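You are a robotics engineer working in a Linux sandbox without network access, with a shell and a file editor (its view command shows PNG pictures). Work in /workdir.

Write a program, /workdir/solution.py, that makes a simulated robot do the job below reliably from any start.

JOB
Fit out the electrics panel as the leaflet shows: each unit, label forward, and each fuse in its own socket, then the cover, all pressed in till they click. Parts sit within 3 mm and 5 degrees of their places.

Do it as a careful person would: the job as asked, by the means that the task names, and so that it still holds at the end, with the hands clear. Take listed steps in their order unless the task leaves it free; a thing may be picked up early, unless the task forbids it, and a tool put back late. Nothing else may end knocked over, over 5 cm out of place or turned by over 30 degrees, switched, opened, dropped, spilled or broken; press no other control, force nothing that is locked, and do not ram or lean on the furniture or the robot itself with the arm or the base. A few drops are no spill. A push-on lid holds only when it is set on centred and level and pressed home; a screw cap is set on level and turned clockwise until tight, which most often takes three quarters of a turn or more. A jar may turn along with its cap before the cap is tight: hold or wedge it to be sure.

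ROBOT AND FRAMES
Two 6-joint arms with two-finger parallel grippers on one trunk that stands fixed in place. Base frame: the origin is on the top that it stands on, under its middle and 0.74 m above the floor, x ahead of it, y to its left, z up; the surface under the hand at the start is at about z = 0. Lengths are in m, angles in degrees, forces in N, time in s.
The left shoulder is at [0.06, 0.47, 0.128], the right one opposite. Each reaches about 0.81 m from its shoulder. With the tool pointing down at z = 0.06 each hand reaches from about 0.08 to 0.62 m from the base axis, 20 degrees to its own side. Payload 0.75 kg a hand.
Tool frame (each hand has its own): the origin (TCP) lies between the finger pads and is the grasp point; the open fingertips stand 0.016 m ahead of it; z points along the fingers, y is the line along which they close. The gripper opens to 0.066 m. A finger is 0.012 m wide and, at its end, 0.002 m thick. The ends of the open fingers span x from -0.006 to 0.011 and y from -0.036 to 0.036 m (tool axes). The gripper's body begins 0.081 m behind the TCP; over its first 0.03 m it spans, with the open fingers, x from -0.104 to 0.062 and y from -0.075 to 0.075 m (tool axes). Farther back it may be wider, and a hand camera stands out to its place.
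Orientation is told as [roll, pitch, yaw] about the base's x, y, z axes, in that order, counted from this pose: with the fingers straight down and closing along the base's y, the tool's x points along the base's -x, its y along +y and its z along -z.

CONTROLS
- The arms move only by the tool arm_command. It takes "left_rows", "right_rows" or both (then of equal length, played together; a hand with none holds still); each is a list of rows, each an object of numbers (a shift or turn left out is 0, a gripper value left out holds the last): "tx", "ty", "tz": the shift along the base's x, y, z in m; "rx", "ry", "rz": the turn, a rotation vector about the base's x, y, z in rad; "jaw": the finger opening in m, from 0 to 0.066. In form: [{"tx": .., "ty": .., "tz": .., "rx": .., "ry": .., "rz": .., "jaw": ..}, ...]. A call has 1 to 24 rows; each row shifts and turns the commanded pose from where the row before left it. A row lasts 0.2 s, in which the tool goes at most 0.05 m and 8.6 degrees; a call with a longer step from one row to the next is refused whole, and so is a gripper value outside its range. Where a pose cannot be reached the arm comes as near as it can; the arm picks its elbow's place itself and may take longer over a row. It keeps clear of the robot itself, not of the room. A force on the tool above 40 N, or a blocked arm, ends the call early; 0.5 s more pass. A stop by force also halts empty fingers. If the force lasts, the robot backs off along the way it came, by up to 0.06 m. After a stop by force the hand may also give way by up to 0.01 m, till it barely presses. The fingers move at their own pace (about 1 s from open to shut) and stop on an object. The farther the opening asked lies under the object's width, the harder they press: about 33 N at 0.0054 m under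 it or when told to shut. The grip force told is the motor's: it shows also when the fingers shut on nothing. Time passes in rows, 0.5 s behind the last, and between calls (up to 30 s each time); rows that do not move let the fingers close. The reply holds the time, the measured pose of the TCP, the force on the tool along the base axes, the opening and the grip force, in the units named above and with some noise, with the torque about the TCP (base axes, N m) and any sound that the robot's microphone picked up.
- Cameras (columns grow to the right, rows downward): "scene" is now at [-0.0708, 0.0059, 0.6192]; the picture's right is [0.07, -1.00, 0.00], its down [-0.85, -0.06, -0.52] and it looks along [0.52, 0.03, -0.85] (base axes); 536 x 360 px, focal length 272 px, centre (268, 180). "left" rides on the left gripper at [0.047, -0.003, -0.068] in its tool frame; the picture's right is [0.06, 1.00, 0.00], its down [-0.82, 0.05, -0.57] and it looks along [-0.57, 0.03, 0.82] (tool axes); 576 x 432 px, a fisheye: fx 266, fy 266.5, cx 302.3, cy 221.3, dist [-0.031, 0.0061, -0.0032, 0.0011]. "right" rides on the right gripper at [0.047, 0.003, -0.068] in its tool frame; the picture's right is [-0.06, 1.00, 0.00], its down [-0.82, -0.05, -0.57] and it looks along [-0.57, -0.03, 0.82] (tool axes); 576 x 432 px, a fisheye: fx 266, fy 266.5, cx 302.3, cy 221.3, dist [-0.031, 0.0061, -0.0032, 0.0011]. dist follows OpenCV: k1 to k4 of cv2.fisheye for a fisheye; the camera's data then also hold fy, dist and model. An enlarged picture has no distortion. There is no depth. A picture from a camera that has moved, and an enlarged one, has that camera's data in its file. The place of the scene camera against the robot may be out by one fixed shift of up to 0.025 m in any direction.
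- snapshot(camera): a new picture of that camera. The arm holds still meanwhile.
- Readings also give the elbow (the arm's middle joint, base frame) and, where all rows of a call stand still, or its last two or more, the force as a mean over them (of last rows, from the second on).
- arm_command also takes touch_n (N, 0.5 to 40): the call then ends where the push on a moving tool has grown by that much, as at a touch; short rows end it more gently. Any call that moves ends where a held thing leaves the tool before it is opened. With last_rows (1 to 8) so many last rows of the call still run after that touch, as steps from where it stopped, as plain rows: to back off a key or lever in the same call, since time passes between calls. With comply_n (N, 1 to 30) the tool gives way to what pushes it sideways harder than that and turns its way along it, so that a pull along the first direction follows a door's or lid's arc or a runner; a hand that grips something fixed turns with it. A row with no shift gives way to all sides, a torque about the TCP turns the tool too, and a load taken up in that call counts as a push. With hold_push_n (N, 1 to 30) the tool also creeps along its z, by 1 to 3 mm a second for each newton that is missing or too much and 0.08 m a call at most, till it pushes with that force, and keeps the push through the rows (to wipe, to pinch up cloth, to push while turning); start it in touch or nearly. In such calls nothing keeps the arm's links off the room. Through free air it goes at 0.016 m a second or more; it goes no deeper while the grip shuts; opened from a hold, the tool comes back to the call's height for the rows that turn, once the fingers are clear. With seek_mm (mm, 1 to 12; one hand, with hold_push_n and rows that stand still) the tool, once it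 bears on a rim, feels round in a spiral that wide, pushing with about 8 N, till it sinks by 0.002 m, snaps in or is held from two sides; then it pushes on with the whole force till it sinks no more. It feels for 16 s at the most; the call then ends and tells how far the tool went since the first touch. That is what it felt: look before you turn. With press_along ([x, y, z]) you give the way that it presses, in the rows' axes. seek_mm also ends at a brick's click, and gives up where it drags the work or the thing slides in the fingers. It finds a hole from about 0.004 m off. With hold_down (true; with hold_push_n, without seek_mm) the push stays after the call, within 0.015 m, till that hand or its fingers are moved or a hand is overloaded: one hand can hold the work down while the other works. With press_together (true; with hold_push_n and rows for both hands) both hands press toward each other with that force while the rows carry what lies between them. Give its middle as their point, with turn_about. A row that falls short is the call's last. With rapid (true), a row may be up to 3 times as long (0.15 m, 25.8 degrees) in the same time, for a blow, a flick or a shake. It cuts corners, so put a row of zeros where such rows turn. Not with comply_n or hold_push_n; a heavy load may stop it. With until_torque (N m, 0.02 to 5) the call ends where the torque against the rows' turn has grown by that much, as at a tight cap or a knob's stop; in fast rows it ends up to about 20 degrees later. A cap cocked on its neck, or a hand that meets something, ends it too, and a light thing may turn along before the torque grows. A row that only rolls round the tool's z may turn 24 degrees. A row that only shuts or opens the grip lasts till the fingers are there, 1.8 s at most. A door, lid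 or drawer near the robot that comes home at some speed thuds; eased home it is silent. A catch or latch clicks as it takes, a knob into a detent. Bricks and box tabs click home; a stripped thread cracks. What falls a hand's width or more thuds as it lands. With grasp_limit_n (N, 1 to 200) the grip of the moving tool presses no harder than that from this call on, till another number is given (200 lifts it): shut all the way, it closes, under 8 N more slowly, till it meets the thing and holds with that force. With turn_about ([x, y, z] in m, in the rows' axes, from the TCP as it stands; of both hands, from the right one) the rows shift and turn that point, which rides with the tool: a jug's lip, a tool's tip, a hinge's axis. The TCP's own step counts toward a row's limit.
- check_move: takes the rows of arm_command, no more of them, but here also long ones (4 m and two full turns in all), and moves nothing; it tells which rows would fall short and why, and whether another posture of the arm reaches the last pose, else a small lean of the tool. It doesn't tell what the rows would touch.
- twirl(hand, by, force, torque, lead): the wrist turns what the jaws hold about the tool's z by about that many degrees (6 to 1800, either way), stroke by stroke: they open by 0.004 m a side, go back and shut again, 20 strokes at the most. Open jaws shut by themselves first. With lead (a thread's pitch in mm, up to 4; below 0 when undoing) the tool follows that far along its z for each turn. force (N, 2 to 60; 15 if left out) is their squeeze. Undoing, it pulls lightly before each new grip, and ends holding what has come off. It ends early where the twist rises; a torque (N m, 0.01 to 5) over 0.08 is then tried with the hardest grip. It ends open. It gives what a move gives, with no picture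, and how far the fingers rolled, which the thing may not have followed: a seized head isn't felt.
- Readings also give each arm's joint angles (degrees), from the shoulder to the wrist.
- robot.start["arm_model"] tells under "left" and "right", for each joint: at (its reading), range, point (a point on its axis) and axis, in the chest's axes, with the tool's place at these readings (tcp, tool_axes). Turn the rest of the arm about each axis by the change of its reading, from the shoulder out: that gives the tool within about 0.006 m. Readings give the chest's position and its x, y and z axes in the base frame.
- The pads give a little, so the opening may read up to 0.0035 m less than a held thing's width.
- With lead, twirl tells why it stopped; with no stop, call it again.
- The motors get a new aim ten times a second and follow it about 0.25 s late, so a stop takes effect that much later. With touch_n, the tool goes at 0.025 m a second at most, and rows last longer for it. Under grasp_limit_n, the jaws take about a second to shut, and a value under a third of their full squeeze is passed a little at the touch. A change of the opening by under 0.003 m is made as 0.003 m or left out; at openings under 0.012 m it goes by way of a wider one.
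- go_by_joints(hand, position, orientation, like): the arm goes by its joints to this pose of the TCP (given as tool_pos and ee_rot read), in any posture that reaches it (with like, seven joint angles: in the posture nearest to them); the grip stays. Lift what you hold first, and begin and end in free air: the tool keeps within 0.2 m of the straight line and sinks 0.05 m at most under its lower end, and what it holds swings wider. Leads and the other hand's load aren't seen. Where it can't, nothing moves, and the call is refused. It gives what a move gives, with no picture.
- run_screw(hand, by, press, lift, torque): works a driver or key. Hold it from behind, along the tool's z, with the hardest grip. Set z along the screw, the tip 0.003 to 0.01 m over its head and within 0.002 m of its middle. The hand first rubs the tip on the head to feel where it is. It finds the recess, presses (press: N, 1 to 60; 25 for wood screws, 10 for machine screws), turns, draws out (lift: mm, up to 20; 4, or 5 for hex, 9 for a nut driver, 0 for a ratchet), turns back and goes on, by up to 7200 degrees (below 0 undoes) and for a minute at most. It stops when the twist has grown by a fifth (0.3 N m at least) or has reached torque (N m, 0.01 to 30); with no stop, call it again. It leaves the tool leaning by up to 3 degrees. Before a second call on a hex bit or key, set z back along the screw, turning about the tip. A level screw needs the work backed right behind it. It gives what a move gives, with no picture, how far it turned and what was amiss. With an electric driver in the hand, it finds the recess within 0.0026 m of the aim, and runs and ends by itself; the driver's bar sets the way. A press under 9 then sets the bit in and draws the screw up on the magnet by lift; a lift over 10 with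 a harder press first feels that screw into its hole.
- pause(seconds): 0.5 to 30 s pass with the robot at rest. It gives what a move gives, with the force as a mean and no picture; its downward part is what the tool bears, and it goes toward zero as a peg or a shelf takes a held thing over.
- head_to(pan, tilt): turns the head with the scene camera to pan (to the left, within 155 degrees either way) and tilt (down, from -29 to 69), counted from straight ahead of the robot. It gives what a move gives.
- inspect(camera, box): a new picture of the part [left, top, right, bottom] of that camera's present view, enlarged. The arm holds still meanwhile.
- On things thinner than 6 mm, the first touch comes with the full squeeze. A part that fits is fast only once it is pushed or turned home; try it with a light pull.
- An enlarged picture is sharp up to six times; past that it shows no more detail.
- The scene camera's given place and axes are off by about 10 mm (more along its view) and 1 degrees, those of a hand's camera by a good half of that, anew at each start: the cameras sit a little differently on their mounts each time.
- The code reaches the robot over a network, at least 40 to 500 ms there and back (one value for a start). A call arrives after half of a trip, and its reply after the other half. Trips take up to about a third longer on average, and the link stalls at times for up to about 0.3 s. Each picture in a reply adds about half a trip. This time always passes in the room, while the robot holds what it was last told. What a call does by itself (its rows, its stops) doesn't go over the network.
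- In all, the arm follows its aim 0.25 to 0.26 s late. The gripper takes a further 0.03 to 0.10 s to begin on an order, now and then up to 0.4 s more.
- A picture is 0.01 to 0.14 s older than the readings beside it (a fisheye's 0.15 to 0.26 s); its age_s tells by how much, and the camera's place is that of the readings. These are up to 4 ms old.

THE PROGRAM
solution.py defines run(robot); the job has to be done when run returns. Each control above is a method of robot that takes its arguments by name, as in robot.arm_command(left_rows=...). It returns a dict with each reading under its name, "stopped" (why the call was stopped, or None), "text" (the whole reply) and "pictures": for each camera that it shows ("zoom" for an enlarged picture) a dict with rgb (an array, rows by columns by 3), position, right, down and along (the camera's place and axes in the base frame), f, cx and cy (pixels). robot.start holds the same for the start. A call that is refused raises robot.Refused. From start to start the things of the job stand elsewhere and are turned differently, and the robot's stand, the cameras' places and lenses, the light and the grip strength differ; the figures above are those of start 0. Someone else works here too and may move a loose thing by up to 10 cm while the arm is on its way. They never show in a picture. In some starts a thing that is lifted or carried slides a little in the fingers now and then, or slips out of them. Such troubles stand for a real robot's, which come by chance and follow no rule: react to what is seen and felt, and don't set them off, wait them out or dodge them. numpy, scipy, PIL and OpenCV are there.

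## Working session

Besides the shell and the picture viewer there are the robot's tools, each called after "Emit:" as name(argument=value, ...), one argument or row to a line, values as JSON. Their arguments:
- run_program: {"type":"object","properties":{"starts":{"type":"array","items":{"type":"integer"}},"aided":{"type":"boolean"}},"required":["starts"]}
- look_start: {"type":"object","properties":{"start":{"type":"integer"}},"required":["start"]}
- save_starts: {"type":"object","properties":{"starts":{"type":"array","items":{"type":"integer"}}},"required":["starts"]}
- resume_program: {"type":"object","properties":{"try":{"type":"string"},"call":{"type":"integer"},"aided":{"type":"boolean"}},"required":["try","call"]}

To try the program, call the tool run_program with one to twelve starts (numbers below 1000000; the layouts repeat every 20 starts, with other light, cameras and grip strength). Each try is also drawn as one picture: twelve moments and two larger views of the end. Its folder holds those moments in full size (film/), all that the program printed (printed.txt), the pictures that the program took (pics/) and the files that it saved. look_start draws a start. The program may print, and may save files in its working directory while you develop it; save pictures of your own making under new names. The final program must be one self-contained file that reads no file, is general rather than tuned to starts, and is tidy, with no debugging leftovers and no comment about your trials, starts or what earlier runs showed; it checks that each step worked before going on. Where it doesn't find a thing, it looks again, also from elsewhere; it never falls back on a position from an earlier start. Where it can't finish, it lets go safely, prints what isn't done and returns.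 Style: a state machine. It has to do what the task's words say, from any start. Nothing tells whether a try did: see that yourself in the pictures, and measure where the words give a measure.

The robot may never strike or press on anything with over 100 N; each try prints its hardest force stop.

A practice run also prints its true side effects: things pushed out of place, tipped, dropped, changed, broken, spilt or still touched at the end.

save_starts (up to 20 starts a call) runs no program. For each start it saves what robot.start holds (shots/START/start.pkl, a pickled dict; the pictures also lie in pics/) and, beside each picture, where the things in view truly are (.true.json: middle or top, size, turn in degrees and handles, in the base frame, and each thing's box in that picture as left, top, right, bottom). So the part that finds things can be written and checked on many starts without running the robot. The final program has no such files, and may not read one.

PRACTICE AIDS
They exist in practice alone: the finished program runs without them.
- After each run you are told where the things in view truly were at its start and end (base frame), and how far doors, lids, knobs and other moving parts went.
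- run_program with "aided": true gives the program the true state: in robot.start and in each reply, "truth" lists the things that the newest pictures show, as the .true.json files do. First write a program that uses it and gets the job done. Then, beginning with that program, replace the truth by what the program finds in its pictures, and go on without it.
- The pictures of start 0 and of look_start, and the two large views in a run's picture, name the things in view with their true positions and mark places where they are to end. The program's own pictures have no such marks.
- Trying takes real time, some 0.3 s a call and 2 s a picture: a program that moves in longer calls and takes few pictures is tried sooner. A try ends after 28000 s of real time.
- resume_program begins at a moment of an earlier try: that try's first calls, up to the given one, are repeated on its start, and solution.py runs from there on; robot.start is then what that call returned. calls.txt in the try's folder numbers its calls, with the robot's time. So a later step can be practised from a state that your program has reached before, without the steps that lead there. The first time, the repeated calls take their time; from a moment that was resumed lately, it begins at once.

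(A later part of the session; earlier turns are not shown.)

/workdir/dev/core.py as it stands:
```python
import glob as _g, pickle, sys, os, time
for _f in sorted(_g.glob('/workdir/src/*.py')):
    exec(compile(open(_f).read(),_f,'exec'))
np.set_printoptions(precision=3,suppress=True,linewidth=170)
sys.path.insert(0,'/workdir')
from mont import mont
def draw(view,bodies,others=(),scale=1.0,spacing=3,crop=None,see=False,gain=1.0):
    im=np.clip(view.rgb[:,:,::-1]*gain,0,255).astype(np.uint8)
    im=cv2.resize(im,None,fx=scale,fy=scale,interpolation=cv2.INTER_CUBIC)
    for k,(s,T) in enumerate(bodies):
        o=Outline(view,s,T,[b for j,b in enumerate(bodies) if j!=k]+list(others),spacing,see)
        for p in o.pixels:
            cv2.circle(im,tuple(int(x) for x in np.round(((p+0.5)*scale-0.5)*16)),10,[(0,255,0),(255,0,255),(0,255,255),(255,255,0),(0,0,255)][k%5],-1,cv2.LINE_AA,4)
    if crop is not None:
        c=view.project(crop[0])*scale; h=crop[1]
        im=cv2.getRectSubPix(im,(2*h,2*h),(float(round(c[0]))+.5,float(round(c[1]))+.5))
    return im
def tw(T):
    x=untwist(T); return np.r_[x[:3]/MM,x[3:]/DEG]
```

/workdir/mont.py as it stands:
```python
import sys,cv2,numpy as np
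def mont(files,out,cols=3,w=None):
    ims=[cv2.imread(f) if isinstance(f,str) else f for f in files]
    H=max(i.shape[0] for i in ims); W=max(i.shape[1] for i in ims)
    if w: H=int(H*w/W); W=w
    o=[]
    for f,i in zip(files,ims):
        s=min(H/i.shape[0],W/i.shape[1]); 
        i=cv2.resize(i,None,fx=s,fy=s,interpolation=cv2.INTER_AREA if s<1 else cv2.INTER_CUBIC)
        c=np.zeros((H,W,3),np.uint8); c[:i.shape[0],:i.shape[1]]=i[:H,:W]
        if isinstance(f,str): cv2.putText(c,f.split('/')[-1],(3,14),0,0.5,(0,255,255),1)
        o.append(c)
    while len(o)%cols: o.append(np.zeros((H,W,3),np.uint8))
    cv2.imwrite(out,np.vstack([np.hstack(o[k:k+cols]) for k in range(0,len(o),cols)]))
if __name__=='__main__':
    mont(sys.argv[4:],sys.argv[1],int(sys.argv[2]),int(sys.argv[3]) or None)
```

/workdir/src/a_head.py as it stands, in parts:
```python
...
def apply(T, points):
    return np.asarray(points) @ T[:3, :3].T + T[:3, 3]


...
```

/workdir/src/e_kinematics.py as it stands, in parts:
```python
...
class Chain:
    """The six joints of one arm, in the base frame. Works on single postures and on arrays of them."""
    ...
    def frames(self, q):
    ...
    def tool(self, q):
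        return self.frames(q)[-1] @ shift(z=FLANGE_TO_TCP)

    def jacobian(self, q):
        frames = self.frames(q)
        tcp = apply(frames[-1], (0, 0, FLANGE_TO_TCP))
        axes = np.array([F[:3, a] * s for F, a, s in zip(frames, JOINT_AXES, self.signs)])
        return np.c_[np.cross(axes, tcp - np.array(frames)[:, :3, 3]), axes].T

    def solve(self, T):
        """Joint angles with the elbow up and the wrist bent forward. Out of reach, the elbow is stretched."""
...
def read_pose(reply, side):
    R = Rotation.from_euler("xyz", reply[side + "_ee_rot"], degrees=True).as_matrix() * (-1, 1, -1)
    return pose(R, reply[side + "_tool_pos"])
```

```bash
cd /workdir; cat > dev/t6.py <<'EOF'
import sys; sys.path.insert(0,'/workdir/dev')
from core import *
np.set_printoptions(precision=2)
L=pickle.load(open('runs/008_start0/log.pkl','rb'))
print(L[0][2]['text'][:600])
h='left'; C=Chain(h); qp=None
for tag,qc,r in L[:40]:
    q=C.solve(read_pose(r,h)); W=np.r_[r[h+'_contact_force'],r[h+'_ft_torque']]
    tau=C.jacobian(q).T@W
    print(f"{tag:6s}{r['time_s']:6.1f}",'lead',(qc[h]-q)/DEG,'moved',((q-qp)/DEG if qp is not None else ''),'tau',tau)
    qp=q
EOF
python3 dev/t6.py
```

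```text
time_s: 4.0
left_tool_pos: [0.2804, 0.2484, 0.1921]
left_ee_rot: [1.3, 1.2, -0.1]
left_contact_force: [5.4, -5.7, 1.6]
left_ft_torque: [0.17, 0.11, -0.02]
left_gripper_width: 0.066
left_grasp_force: 0.0
left_joint angles: [45.1, -7.2, 0.0, 105.1, 0.0, 83.8, 45.0]
left_elbow: [0.0751, 0.4548, 0.4328]
right_tool_pos: [0.2826, -0.2497, 0.1926]
right_ee_rot: [-1.1, 1.1, 0.1]
right_contact_force: [4.1, 4.7, 2.9]
right_ft_torque: [-0.13, 0.04, 0.05]
right_gripper_width: 0.066
right_grasp_force: 0.1
right_joint angles: [44.7, -7.2, 0.0, 105.0, 0.0, 83.8, 44.5]
right_elbow: [0.0748, -0.4549, 0.433]
ch
joints   4.0 lead [-0.2  -1.6   0.15  0.07 -0.32 -0.09] moved  tau [ 0.08  0.2  -2.16 -0.01 -1.36 -0.02]
big      6.8 lead [-0.08 -0.36 -0.64  0.19  0.22 -0.18] moved [ -6.02  25.92 -26.91   3.45  12.26 -66.98] tau [ 0.01  0.84  2.69 -0.11  1.39  0.04]
pause    8.2 lead [-0.06 -0.47 -0.48  0.15  0.12  0.03] moved [-0.03  0.11 -0.15  0.04  0.1  -0.21] tau [-0.01  0.57  2.4  -0.13  1.33  0.02]
pause   11.1 lead [-0.05 -0.49 -0.42  0.11  0.17  0.05] moved [-0.01  0.02 -0.06  0.04 -0.05 -0.02] tau [0.46 0.6  1.78 0.12 0.85 0.03]
pause   18.1 lead [-0.03 -0.58 -0.21  0.09  0.05 -0.04] moved [-0.01  0.09 -0.21  0.02  0.12  0.09] tau [ 0.31 -0.01  0.93  0.13  0.61  0.03]
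step    19.2 lead [ 0.11 -2.27 -1.17  0.09 -0.11 -0.26] moved [ 0.85 -0.81 -1.05  1.5  -1.33 -1.28] tau [-0.16  1.28  1.11 -0.2   0.28  0.03]
tiny    20.3 lead [ 0.03 -2.21 -0.88  0.11 -0.05 -0.2 ] moved [ 0.18 -0.16 -0.39  0.08 -0.16 -0.17] tau [ 0.    1.19  1.14 -0.04  0.21 -0.  ]
step    21.5 lead [-0.21 -0.1   0.08 -0.16  0.43  0.09] moved [-0.76  0.39  1.04 -1.22  1.02  1.21] tau [ 0.15 -1.32 -1.19  0.21 -0.29  0.  ]
step    22.6 lead [-0.16 -2.31  0.26 -0.35 -0.48 -0.04] moved [-1.04 -0.29  1.82 -1.31 -0.6  -1.36] tau [-0.1  -0.11 -2.59  0.06 -1.73  0.  ]
tiny    23.8 lead [-0.04 -2.16 -0.06 -0.3  -0.16  0.12] moved [-0.23 -0.25  0.41 -0.15 -0.41 -0.27] tau [ 0.23 -0.17 -1.43  0.26 -0.9   0.02]
step    25.1 lead [ 0.34 -0.18 -0.71  0.09  0.09  0.47] moved [ 0.62  0.53 -1.34  1.11  1.25  1.15] tau [-0.29  0.64  2.67 -0.31  1.48 -0.01]
big     29.0 lead [ 0.18 -1.49 -0.05 -0.03 -0.02  0.28] moved [ 16.19 -37.83  35.73   0.02 -20.29 120.07] tau [-0.23 -0.45 -2.36  0.02 -1.06  0.04]
pause   30.4 lead [ 0.08 -1.39 -0.21 -0.    0.06  0.08] moved [ 0.1  -0.1   0.16 -0.03 -0.07  0.2 ] tau [-0.3  -0.13 -1.92 -0.11 -0.98 -0.01]
step    31.5 lead [-0.2  -0.08 -1.15 -0.16 -0.09  0.14] moved [-0.72  1.19 -1.05 -1.34 -1.35  1.45] tau [-0.11  0.96  2.66 -0.07  1.4  -0.01]
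tiny    32.8 lead [-0.07 -0.36 -0.74 -0.15 -0.24  0.26] moved [-0.24  0.38 -0.52 -0.11  0.05 -0.02] tau [0.18 0.8  2.61 0.14 1.31 0.05]
step    33.9 lead [-0.12 -1.49  0.09  0.34  0.75 -0.39] moved [ 1.05 -1.37  1.18  1.01  0.5  -0.85] tau [-0.24 -0.39 -2.1  -0.18 -1.35 -0.04]
step    35.1 lead [-0.41 -0.22 -0.89  0.41  0.56 -0.  ] moved [-0.71  1.23 -1.03  1.43  1.7   1.11] tau [ 0.14  0.28  1.99 -0.06  0.94 -0.03]
tiny    36.4 lead [-0.47 -0.24 -0.8   0.52  0.5  -0.07] moved [-0.04  0.12 -0.19 -0.01  0.16  0.17] tau [ 0.06  0.32  1.92 -0.15  0.85 -0.03]
step    37.6 lead [ 0.23 -1.52  0.11 -0.12 -0.08 -0.17] moved [ 0.3  -1.22  1.09 -0.86 -0.92 -1.4 ] tau [-0.24 -0.23 -2.03 -0.02 -0.95  0.02]
big     40.5 lead [-0.03  0.07 -0.52 -0.25  0.23 -0.6 ] moved [ 18.03   1.68   0.1  -13.17  15.17 -31.3 ] tau [-0.32  0.08  0.93 -0.07  0.23  0.  ]
pause   42.0 lead [-0.1   0.11 -0.54 -0.16  0.25 -0.59] moved [ 0.08 -0.04  0.02 -0.09 -0.03 -0.01] tau [-0.4  -0.03  1.23 -0.09  0.52  0.01]
step    43.1 lead [-0.45 -1.25  0.15  0.2  -0.39 -0.14] moved [-0.66 -1.14  1.3   1.14 -0.86  1.05] tau [ 0.09 -0.   -1.84 -0.23 -0.86 -0.03]
tiny    44.3 lead [-0.52 -1.14  0.03  0.25 -0.39 -0.12] moved [-0.03 -0.21  0.23  0.05 -0.1   0.07] tau [ 0.19 -0.12 -1.98 -0.14 -0.9   0.  ]
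step    45.5 lead [-0.11  0.19 -1.06 -0.16  0.32 -0.53] moved [ 0.59  1.17 -0.92 -1.09  0.8  -1.09] tau [-0.19  0.35  2.09  0.19  0.76 -0.01]
step    46.9 lead [ 0.26  0.25 -0.13 -0.36  0.27  0.31] moved [ 0.64  2.45  1.07 -1.3   1.54  0.66] tau [-0.03 -0.42 -0.86 -0.13 -0.37 -0.05]
tiny    48.1 lead [ 0.11  0.19 -0.12 -0.22  0.37  0.08] moved [ 0.25  0.16  0.1  -0.24  0.    0.33] tau [ 0.03 -0.54 -1.09 -0.09 -0.3  -0.02]
step    49.4 lead [-0.28 -1.29 -0.92 -0.03 -0.43 -0.21] moved [-0.61 -1.02 -1.2   1.3  -0.7  -1.22] tau [0.01 0.88 1.12 0.14 0.24 0.03]
big     52.4 lead [ 0.29  0.06 -1.29  0.45  0.01  1.04] moved [-47.15  19.12 -14.75  21.32  -4.59  18.13] tau [ 0.29  0.62  2.32 -0.17  1.35  0.  ]
pause   53.8 lead [ 0.41 -0.11 -1.03  0.36 -0.09  1.07] moved [-0.12  0.17 -0.26  0.09  0.1  -0.02] tau [ 0.39  0.52  2.4  -0.19  1.44 -0.05]
pause   56.8 lead [ 0.46 -0.11 -0.91  0.33  0.01  1.  ] moved [-0.05  0.   -0.12  0.03 -0.09  0.07] tau [ 0.1   0.35  2.05 -0.28  1.31 -0.03]
pause   63.8 lead [ 0.53 -0.27 -0.71  0.2   0.09  0.88] moved [-0.07  0.16 -0.2   0.13 -0.08  0.11] tau [-0.03  0.16  1.17 -0.25  0.63 -0.01]
step    65.0 lead [ 0.16 -1.88  0.06  0.41  0.55  0.79] moved [-0.62 -0.89  1.23  1.3   1.03  1.6 ] tau [-0.35 -0.17 -2.07  0.03 -1.47 -0.01]
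tiny    66.3 lead [ 0.19 -1.6  -0.1   0.09  0.18  0.69] moved [-0.13 -0.37  0.26  0.42  0.47  0.2 ] tau [-0.34 -0.13 -1.65 -0.04 -1.25 -0.04]
step    67.5 lead [ 0.41  0.13 -1.11 -0.01 -0.22  0.04] moved [ 0.78  0.77 -0.99 -1.4  -1.1  -0.85] tau [0.71 0.65 2.49 0.14 1.48 0.02]
step    68.8 lead [ 0.31  0.13 -0.01 -0.1  -0.21  0.1 ] moved [ 1.1   2.5   0.9  -1.41 -1.51 -1.55] tau [-0.38 -0.63 -1.07  0.01 -0.15  0.05]
tiny    70.0 lead [ 0.35 -0.02 -0.07 -0.09 -0.01  0.08] moved [ 0.06  0.25  0.15 -0.11 -0.3  -0.09] tau [-0.48 -0.93 -1.35 -0.02 -0.17  0.03]
step    71.2 lead [ 0.02 -2.29 -0.57  0.2   0.39  0.52] moved [-0.67 -0.24 -1.5   1.21  1.1   1.06] tau [ 0.17  1.69  1.57 -0.24 -0.15 -0.01]
big     73.6 lead [ 0.96 -1.07  0.42 -0.43 -0.58  0.69] moved [ 47.52 -32.77  21.4  -21.51  -5.53   5.17] tau [ 0.22 -0.4  -2.13 -0.01 -0.84 -0.  ]
pause   75.1 lead [ 0.76 -0.96  0.26 -0.33 -0.44  0.67] moved [ 0.2  -0.12  0.16 -0.1  -0.14  0.01] tau [ 0.12 -0.21 -1.94 -0.1  -0.85  0.01]
step    76.3 lead [ 0.24  0.48 -1.   -0.26  0.21  0.23] moved [ 1.53  1.07 -0.75 -1.57  0.85  1.94] tau [-0.3   0.4   2.11  0.1   0.78 -0.02]
```

```bash
cd /workdir; python3 -c "import matplotlib; print(matplotlib.__version__)"; cat > dev/t6.py <<'EOF'
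import sys; sys.path.insert(0,'/workdir/dev')
from core import *
np.set_printoptions(precision=2)
def grav(C,q):
    F=C.frames(q); T=C.tool(q)
    pts=[(1,apply(F[1],(0.02,0,0.2)),0.8),(2,apply(F[2],(0,0,0.1)),0.32),(3,apply(F[3],(0,0,0.05)),0.41),(4,apply(F[4],(0,0,0.05)),0.12),(5,apply(T,(-0.012,0,-0.1)),0.6)]
    return np.array([sum(np.cross(p-F[j][:3,3],(0,0,-9.81*m))@F[j][:3,JOINT_AXES[j]]*C.signs[j] for k,p,m in pts if k>=j) for j in range(6)])
im=np.full((6*170,1600,3),255,np.uint8); col=0
for st in(0,21,42,63):
  L=pickle.load(open(f'runs/008_start{st}/log.pkl','rb'))
  for h in('left','right'):
    C=Chain(h); X=[];Y=[]
    for k,(tag,qc,r) in enumerate(L):
        q=C.solve(read_pose(r,h)); lead=(qc[h]-q)/DEG
        if tag in('step','big'):
            d=np.sign(qc[h]-L[k-1][1][h]); g=grav(C,q)
            if tag=='step': X.append((d,g)); Y.append(lead)
            if col<4:
              for j in range(6):
                cv2.circle(im,(col*400+k*5,int(j*170+85-lead[j]*35)),3,(0,0,255) if d[j]>0 else (255,0,0),-1 if tag=='step' else 1)
                cv2.line(im,(0,j*170+85),(1600,j*170+85),(0,0,0))
    col+=1
    X=np.array(X);Y=np.array(Y); out=[]
    for j in range(6):
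        d,g=X[:,0,j],X[:,1,j]
        A=np.c_[d,g] if j else d[:,None]
        c=np.linalg.lstsq(A,Y[:,j],rcond=None)[0]; out.append(f'{c} {np.std(Y[:,j]-A@c):.2f}')
    print(st,h[0],' | '.join(out))
cv2.imwrite('tmp/m.png',im)
EOF
python3 dev/t6.py
```

```text
0 l [0.13] 0.18 | [ 0.86 -0.22] 0.24 | [ 0.5  -0.13] 0.20 | [ 0.23 -0.41] 0.12 | [0.33 0.3 ] 0.18 | [0.18 4.84] 0.27
0 r [0.15] 0.14 | [ 1.01 -0.23] 0.26 | [ 0.49 -0.1 ] 0.26 | [ 0.25 -0.38] 0.09 | [ 0.24 -0.67] 0.22 | [ 0.22 -2.23] 0.16
21 l [0.23] 0.13 | [ 0.9  -0.22] 0.17 | [ 0.5  -0.11] 0.14 | [ 0.2  -0.33] 0.13 | [ 0.27 -0.77] 0.16 | [0.28 0.84] 0.21
21 r [0.19] 0.10 | [ 0.94 -0.21] 0.18 | [ 0.53 -0.09] 0.14 | [ 0.18 -0.64] 0.12 | [ 0.32 -0.47] 0.14 | [ 0.26 -0.47] 0.16
42 l [0.18] 0.12 | [ 0.97 -0.23] 0.18 | [ 0.49 -0.11] 0.13 | [ 0.21 -0.56] 0.11 | [ 0.34 -0.2 ] 0.13 | [ 0.18 -4.55] 0.22
42 r [0.2] 0.10 | [ 1.04 -0.2 ] 0.18 | [ 0.51 -0.11] 0.16 | [ 0.22 -0.59] 0.11 | [ 0.27 -0.66] 0.15 | [ 0.26 -1.54] 0.12
63 l [0.22] 0.17 | [ 0.93 -0.23] 0.19 | [ 0.55 -0.13] 0.20 | [ 0.2  -0.68] 0.14 | [ 0.3  -0.29] 0.18 | [0.19 1.15] 0.23
63 r [0.18] 0.20 | [ 1.02 -0.2 ] 0.24 | [ 0.52 -0.09] 0.23 | [ 0.22 -0.57] 0.14 | [ 0.33 -0.05] 0.19 | [ 0.25 -4.45] 0.24Traceback (most recent call last):
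  File "<string>", line 1, in <module>
    import matplotlib; print(matplotlib.__version__)
    ^^^^^^^^^^^^^^^^^
ModuleNotFoundError: No module named 'matplotlib'
```

View /workdir/tmp/m.png

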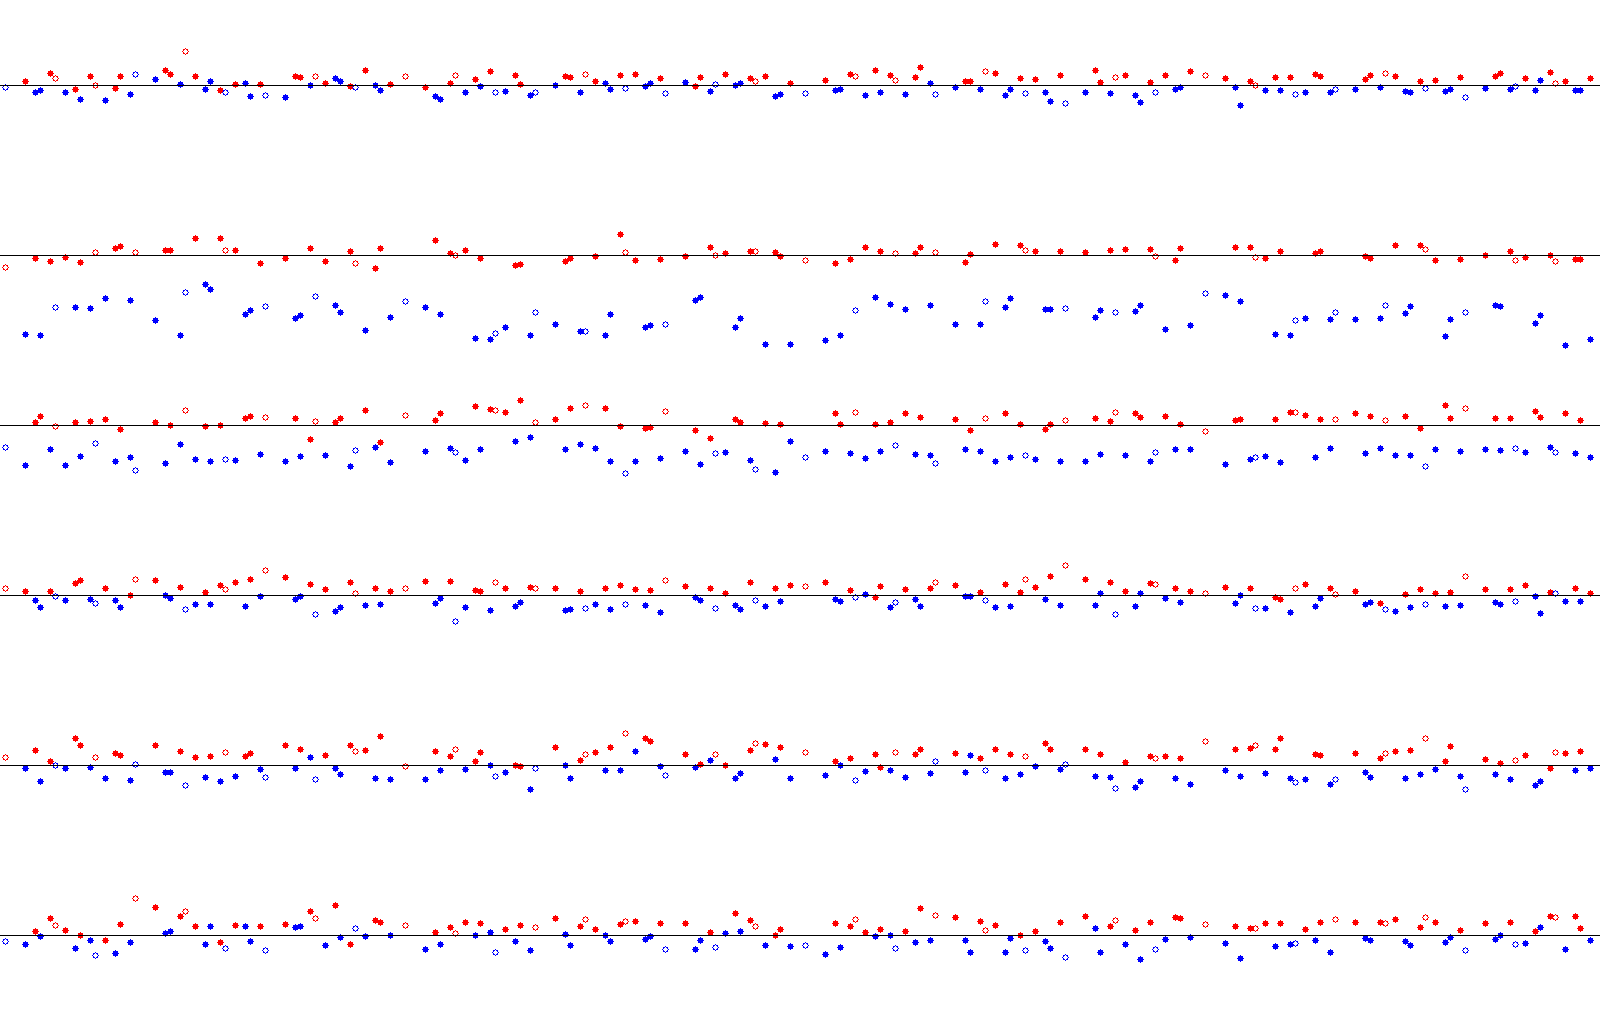

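```bash
cd /workdir; cat >> dev/t6.py <<'EOF'
print()
rows=[]
for st in(0,21,42,63):
  L=pickle.load(open(f'runs/008_start{st}/log.pkl','rb'))
  for h in('left','right'):
    C=Chain(h)
    for k,(tag,qc,r) in enumerate(L):
        if k==0: continue
        q=C.solve(read_pose(r,h)); lead=(qc[h]-q)/DEG
        if tag in('step','big'): d=np.sign(qc[h]-L[k-1][1][h])
        rows.append((tag,st,h,d,grav(C,q),lead,C.jacobian(q),r['time_s']-L[k-1][2]['time_s']))
def A(j,R): 
    d=np.array([r[3][j] for r in R]); g=np.array([r[4][j] for r in R])
    return np.c_[d,g,d*np.abs(g),np.ones(len(d))] if j in(1,2,3,4) else np.c_[d]
R=[r for r in rows if r[0] in('step','tiny')]
co=[np.linalg.lstsq(A(j,R),np.array([r[5][j] for r in R]),rcond=None)[0] for j in range(6)]
print(co)
E=np.array([r[5] for r in rows])-np.array([A(j,rows)@co[j] for j in range(6)]).T
X=np.array([r[6]@(e*DEG) for r,e in zip(rows,E)])/[MM,MM,MM,DEG,DEG,DEG]
tags=np.array([r[0] for r in rows])
for t in('big','pause','step','tiny'): print(t,E[tags==t].std(0),X[tags==t].std(0),'along d',(E*np.array([r[3] for r in rows]))[tags==t].mean(0))
for lag in(1,2,3,5,8): print(lag,(X[lag:]*X[:-lag]).mean(0)/X.var(0))
print(np.corrcoef(X.T)); print(np.corrcoef(E.T))
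print(np.c_[[r[7] for r in rows[:30]],X[:30]])
EOF
python3 dev/t6.py | tail -n +9
```

```text
[array([0.17]), array([ 0.6 , -0.16,  0.09, -0.24]), array([ 0.09, -0.  ,  0.12, -0.36]), array([ 0.19, -0.57,  0.12,  0.01]), array([ 0.28, -0.41, -0.06,  0.02]), array([0.21])]
big [0.2  0.2  0.24 0.19 0.2  0.26] [0.8  0.9  1.02 0.19 0.16 0.2 ] along d [0.06 0.01 0.08 0.05 0.01 0.15]
pause [0.17 0.24 0.23 0.15 0.22 0.21] [0.98 0.98 0.99 0.21 0.16 0.14] along d [-0.07 -0.16 -0.12 -0.08 -0.12  0.04]
step [0.15 0.17 0.2  0.13 0.19 0.22] [0.73 0.72 0.85 0.14 0.13 0.13] along d [0.01 0.02 0.02 0.01 0.02 0.02]
tiny [0.16 0.17 0.18 0.14 0.19 0.21] [0.7  0.8  0.83 0.17 0.15 0.14] along d [-0.02 -0.05 -0.05 -0.01 -0.04 -0.04]
1 [0.56 0.63 0.55 0.31 0.25 0.21]
2 [0.3  0.41 0.32 0.12 0.13 0.03]
3 [0.18 0.27 0.21 0.06 0.12 0.02]
5 [ 0.09  0.19  0.15  0.05  0.   -0.01]
8 [ 0.1   0.15  0.01  0.01  0.01 -0.01]
[[ 1.    0.13 -0.09 -0.1  -0.13  0.01]
 [ 0.13  1.   -0.16  0.04 -0.05  0.  ]
 [-0.09 -0.16  1.    0.04 -0.14  0.  ]
 [-0.1   0.04  0.04  1.   -0.03 -0.08]
 [-0.13 -0.05 -0.14 -0.03  1.   -0.02]
 [ 0.01  0.    0.   -0.08 -0.02  1.  ]]
[[ 1.    0.06  0.   -0.49  0.    0.75]
 [ 0.06  1.   -0.6  -0.17  0.07  0.01]
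 [ 0.   -0.6   1.    0.06 -0.56 -0.02]
 [-0.49 -0.17  0.06  1.    0.06 -0.4 ]
 [ 0.    0.07 -0.56  0.06  1.    0.02]
 [ 0.75  0.01 -0.02 -0.4   0.02  1.  ]]
[[ 2.8  -0.82  0.09  0.73 -0.04 -0.15 -0.06]
 [ 1.4  -1.11  0.28  0.73  0.01 -0.24  0.12]
 [ 2.9  -1.41  0.58  0.63  0.09 -0.19  0.12]
 [ 7.   -1.81  0.88  0.23  0.09 -0.19  0.02]
 [ 1.1   1.29  0.28  0.67  0.08 -0.16 -0.02]
 [ 1.1   0.66  1.47 -1.07  0.34  0.17  0.12]
 [ 1.2   0.06  0.33  0.21  0.03  0.05 -0.09]
 [ 1.1   0.61  0.29 -1.16  0.15 -0.19  0.13]
 [ 1.2   0.17 -0.71 -0.55  0.23 -0.05  0.16]
 [ 1.3  -0.28 -0.58 -0.3   0.07 -0.26  0.08]
 [ 3.9  -0.64 -0.12  1.07 -0.04  0.19  0.07]
 [ 1.4  -0.05 -0.32  1.49 -0.04  0.19 -0.03]
 [ 1.1  -0.06  0.01  2.67 -0.26 -0.14 -0.04]
 [ 1.3  -1.55  0.79  1.79 -0.29 -0.12 -0.06]
 [ 1.1  -0.04  1.76  0.12  0.28  0.34  0.1 ]
 [ 1.2  -0.48  1.45  1.84 -0.19  0.09  0.02]
 [ 1.3  -0.62  1.57  1.48 -0.24  0.18  0.03]
 [ 1.2  -0.88  0.26  0.3   0.07  0.16 -0.03]
 [ 2.9   0.28  1.43 -1.32  0.19  0.16 -0.19]
 [ 1.5   0.28  1.43 -1.42  0.2   0.26 -0.09]
 [ 1.1   1.   -0.19 -1.05  0.1   0.14 -0.09]
 [ 1.2   1.29 -0.74 -0.88  0.06  0.18  0.01]
 [ 1.2   0.87 -0.41  0.73 -0.16  0.13 -0.02]
 [ 1.4   0.27 -1.39  0.66 -0.2  -0.14 -0.01]
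 [ 1.2   0.23 -0.86  0.85 -0.17  0.07 -0.04]
 [ 1.3   1.26 -0.81 -0.62 -0.   -0.15  0.05]
 [ 3.   -0.68 -3.51  1.99 -0.07  0.04  0.34]
 [ 1.4  -1.78 -3.41  1.68  0.02 -0.01  0.24]
 [ 3.   -2.69 -3.22  1.18  0.11  0.17  0.1 ]
 [ 7.   -3.9  -2.63  1.17  0.25  0.21 -0.12]]
```

```bash
cd /workdir; python3 - <<'EOF'
import pickle,json,glob
P,D=pickle.load(open('tmp/panel.pkl','rb')); print(P)
for s in range(20):
    T={}
    for f in glob.glob(f'shots/{s}/pics/*.true.json'):
        j=json.load(open(f))
        for t in (j if isinstance(j,list) else j.get('things',j)): T[t['name']]=t
    if s==0: print(T['electrics leaflet'])
    l=T.get('electrics leaflet'); p=T.get('electrics panel')
    print(s,l and l['centre'],l and l['yaw'],l and l['size'],l and l.get('tilt'),p and p['centre'])
EOF
python3 mont.py tmp/m.png 3 0 $(python3 - <<'EOF'
import pickle,cv2
L=pickle.load(open('/workdir/runs/007_start0/log.pkl','rb'))
k=0
for e in L:
    if e['tag']=='hand':
        cv2.imwrite(f'/workdir/tmp/h{k}.png',cv2.convertScaleAbs(e['pic']['rgb'][:,:,::-1],alpha=1.6)); print(f'tmp/h{k}.png'); k+=1
EOF
)
```

```text
{'ix': 30.123, 'iy': 62.185, 'ihx': 10.513, 'ihy': 18.543, 'rx': 30.144, 'ry': -14.042, 'rhx': 11.514, 'rhy': 14.507, 'sx': 30.185, 'sy': -74.234, 'shx': 12.527, 'shy': 12.521, 'fx': -26.072, 'fy': 68.206, 'fhx': 9.017, 'fhy': 11.519, 'wall': 3.187, 'slot': 2.367, 'zs': 53.211, 'zd': 40.441, 'zb': 24.178, 'bx': 0.0, 'kx': -20.221, 'ky': -36.121, 'pitch': 26.073, 'khx': 12.229, 'khy': 3.71, 'kwall': 2.754, 'zk': 52.211, 'zblk': 49.5, 'bhx': 14.5, 'bhy': 42, 'lx': -48.139, 'lhx': 5.632, 'lhy': 9.117, 'ox': 0.019, 'n1x': 65.216, 'n1y': 180.725, 'n1hx': 16.519, 'n1hy': 16.776, 'n2x': -12.277, 'n2y': 245.926, 'n2hx': 12.65, 'n2hy': 17.164, 'n3x': 67.475, 'n3y': -205.718, 'n3hx':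 20.347, 'n3hy': 15.092, 'n4x': -25.014, 'n4y': -256.083, 'n4hx': 13.667, 'n4hy': 14.057, 'nw': 5.096, 'zn': 26.801, 'h1x': -15.053, 'h1y': 165.651, 'h2x': -80.167, 'h2y': -160.601, 'h3y': -205.722, 'hhx': 12.778, 'hhy': 6.106, 'zh': 25.979, 'dhx': 60, 'dhy': 103, 'phx': 70.23, 'phy': 112.335}
{'name': 'electrics leaflet', 'centre': [0.611, -0.107, 0.133], 'size': [0.42, 0.193, 0.265], 'yaw': -90.0, 'tilt': 0, 'foot_top_z': [0.0, 0.265], 'box': [57, 228, 328, 433]}
0 [0.611, -0.107, 0.133] -90.0 [0.42, 0.193, 0.265] 0 [0.345, 0.0, 0.034]
1 [0.514, -0.059, 0.133] -91.0 [0.42, 0.193, 0.265] 0 [0.245, 0.0, 0.034]
2 [0.564, 0.0, 0.133] -90.0 [0.42, 0.193, 0.265] 0 [0.295, 0.0, 0.034]
3 [0.564, 0.0, 0.133] -90.0 [0.42, 0.193, 0.265] 0 [0.295, 0.0, 0.034]
4 [0.577, 0.027, 0.133] -90.0 [0.42, 0.193, 0.265] 0 [0.295, 0.0, 0.034]
5 [0.574, -0.051, 0.133] -91.0 [0.42, 0.193, 0.265] 0 [0.295, 0.0, 0.034]
6 [0.621, 0.064, 0.133] -92.0 [0.42, 0.193, 0.265] 0 [0.345, 0.0, 0.034]
7 [0.564, 0.0, 0.133] -90.0 [0.42, 0.193, 0.265] 0 [0.295, 0.0, 0.034]
8 None None None None None
9 None None None None [0.295, 0.0, 0.034]
10 [0.572, -0.017, 0.133] -87.0 [0.42, 0.193, 0.265] 0 [0.295, 0.0, 0.034]
11 [0.566, -0.019, 0.133] -90.0 [0.42, 0.193, 0.265] 0 [0.295, 0.0, 0.034]
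12 None None None None [0.295, 0.0, 0.034]
13 [0.571, 0.011, 0.133] -88.0 [0.42, 0.193, 0.265] 0 [0.295, 0.0, 0.034]
14 [0.581, -0.028, 0.133] -90.0 [0.42, 0.193, 0.265] 0 [0.295, 0.0, 0.034]
15 [0.57, 0.024, 0.133] -89.0 [0.42, 0.193, 0.265] 0 [0.295, 0.0, 0.034]
16 [0.616, -0.077, 0.133] -88.0 [0.42, 0.193, 0.265] 0 [0.345, 0.0, 0.034]
17 [0.576, 0.018, 0.133] -91.0 [0.42, 0.193, 0.265] 0 [0.295, 0.0, 0.034]
18 [0.557, -0.11, 0.133] -89.0 [0.42, 0.193, 0.265] 0 [0.295, 0.0, 0.034]
19 [0.625, -0.008, 0.133] -89.0 [0.42, 0.193, 0.265] 0 [0.345, 0.0, 0.034]
```

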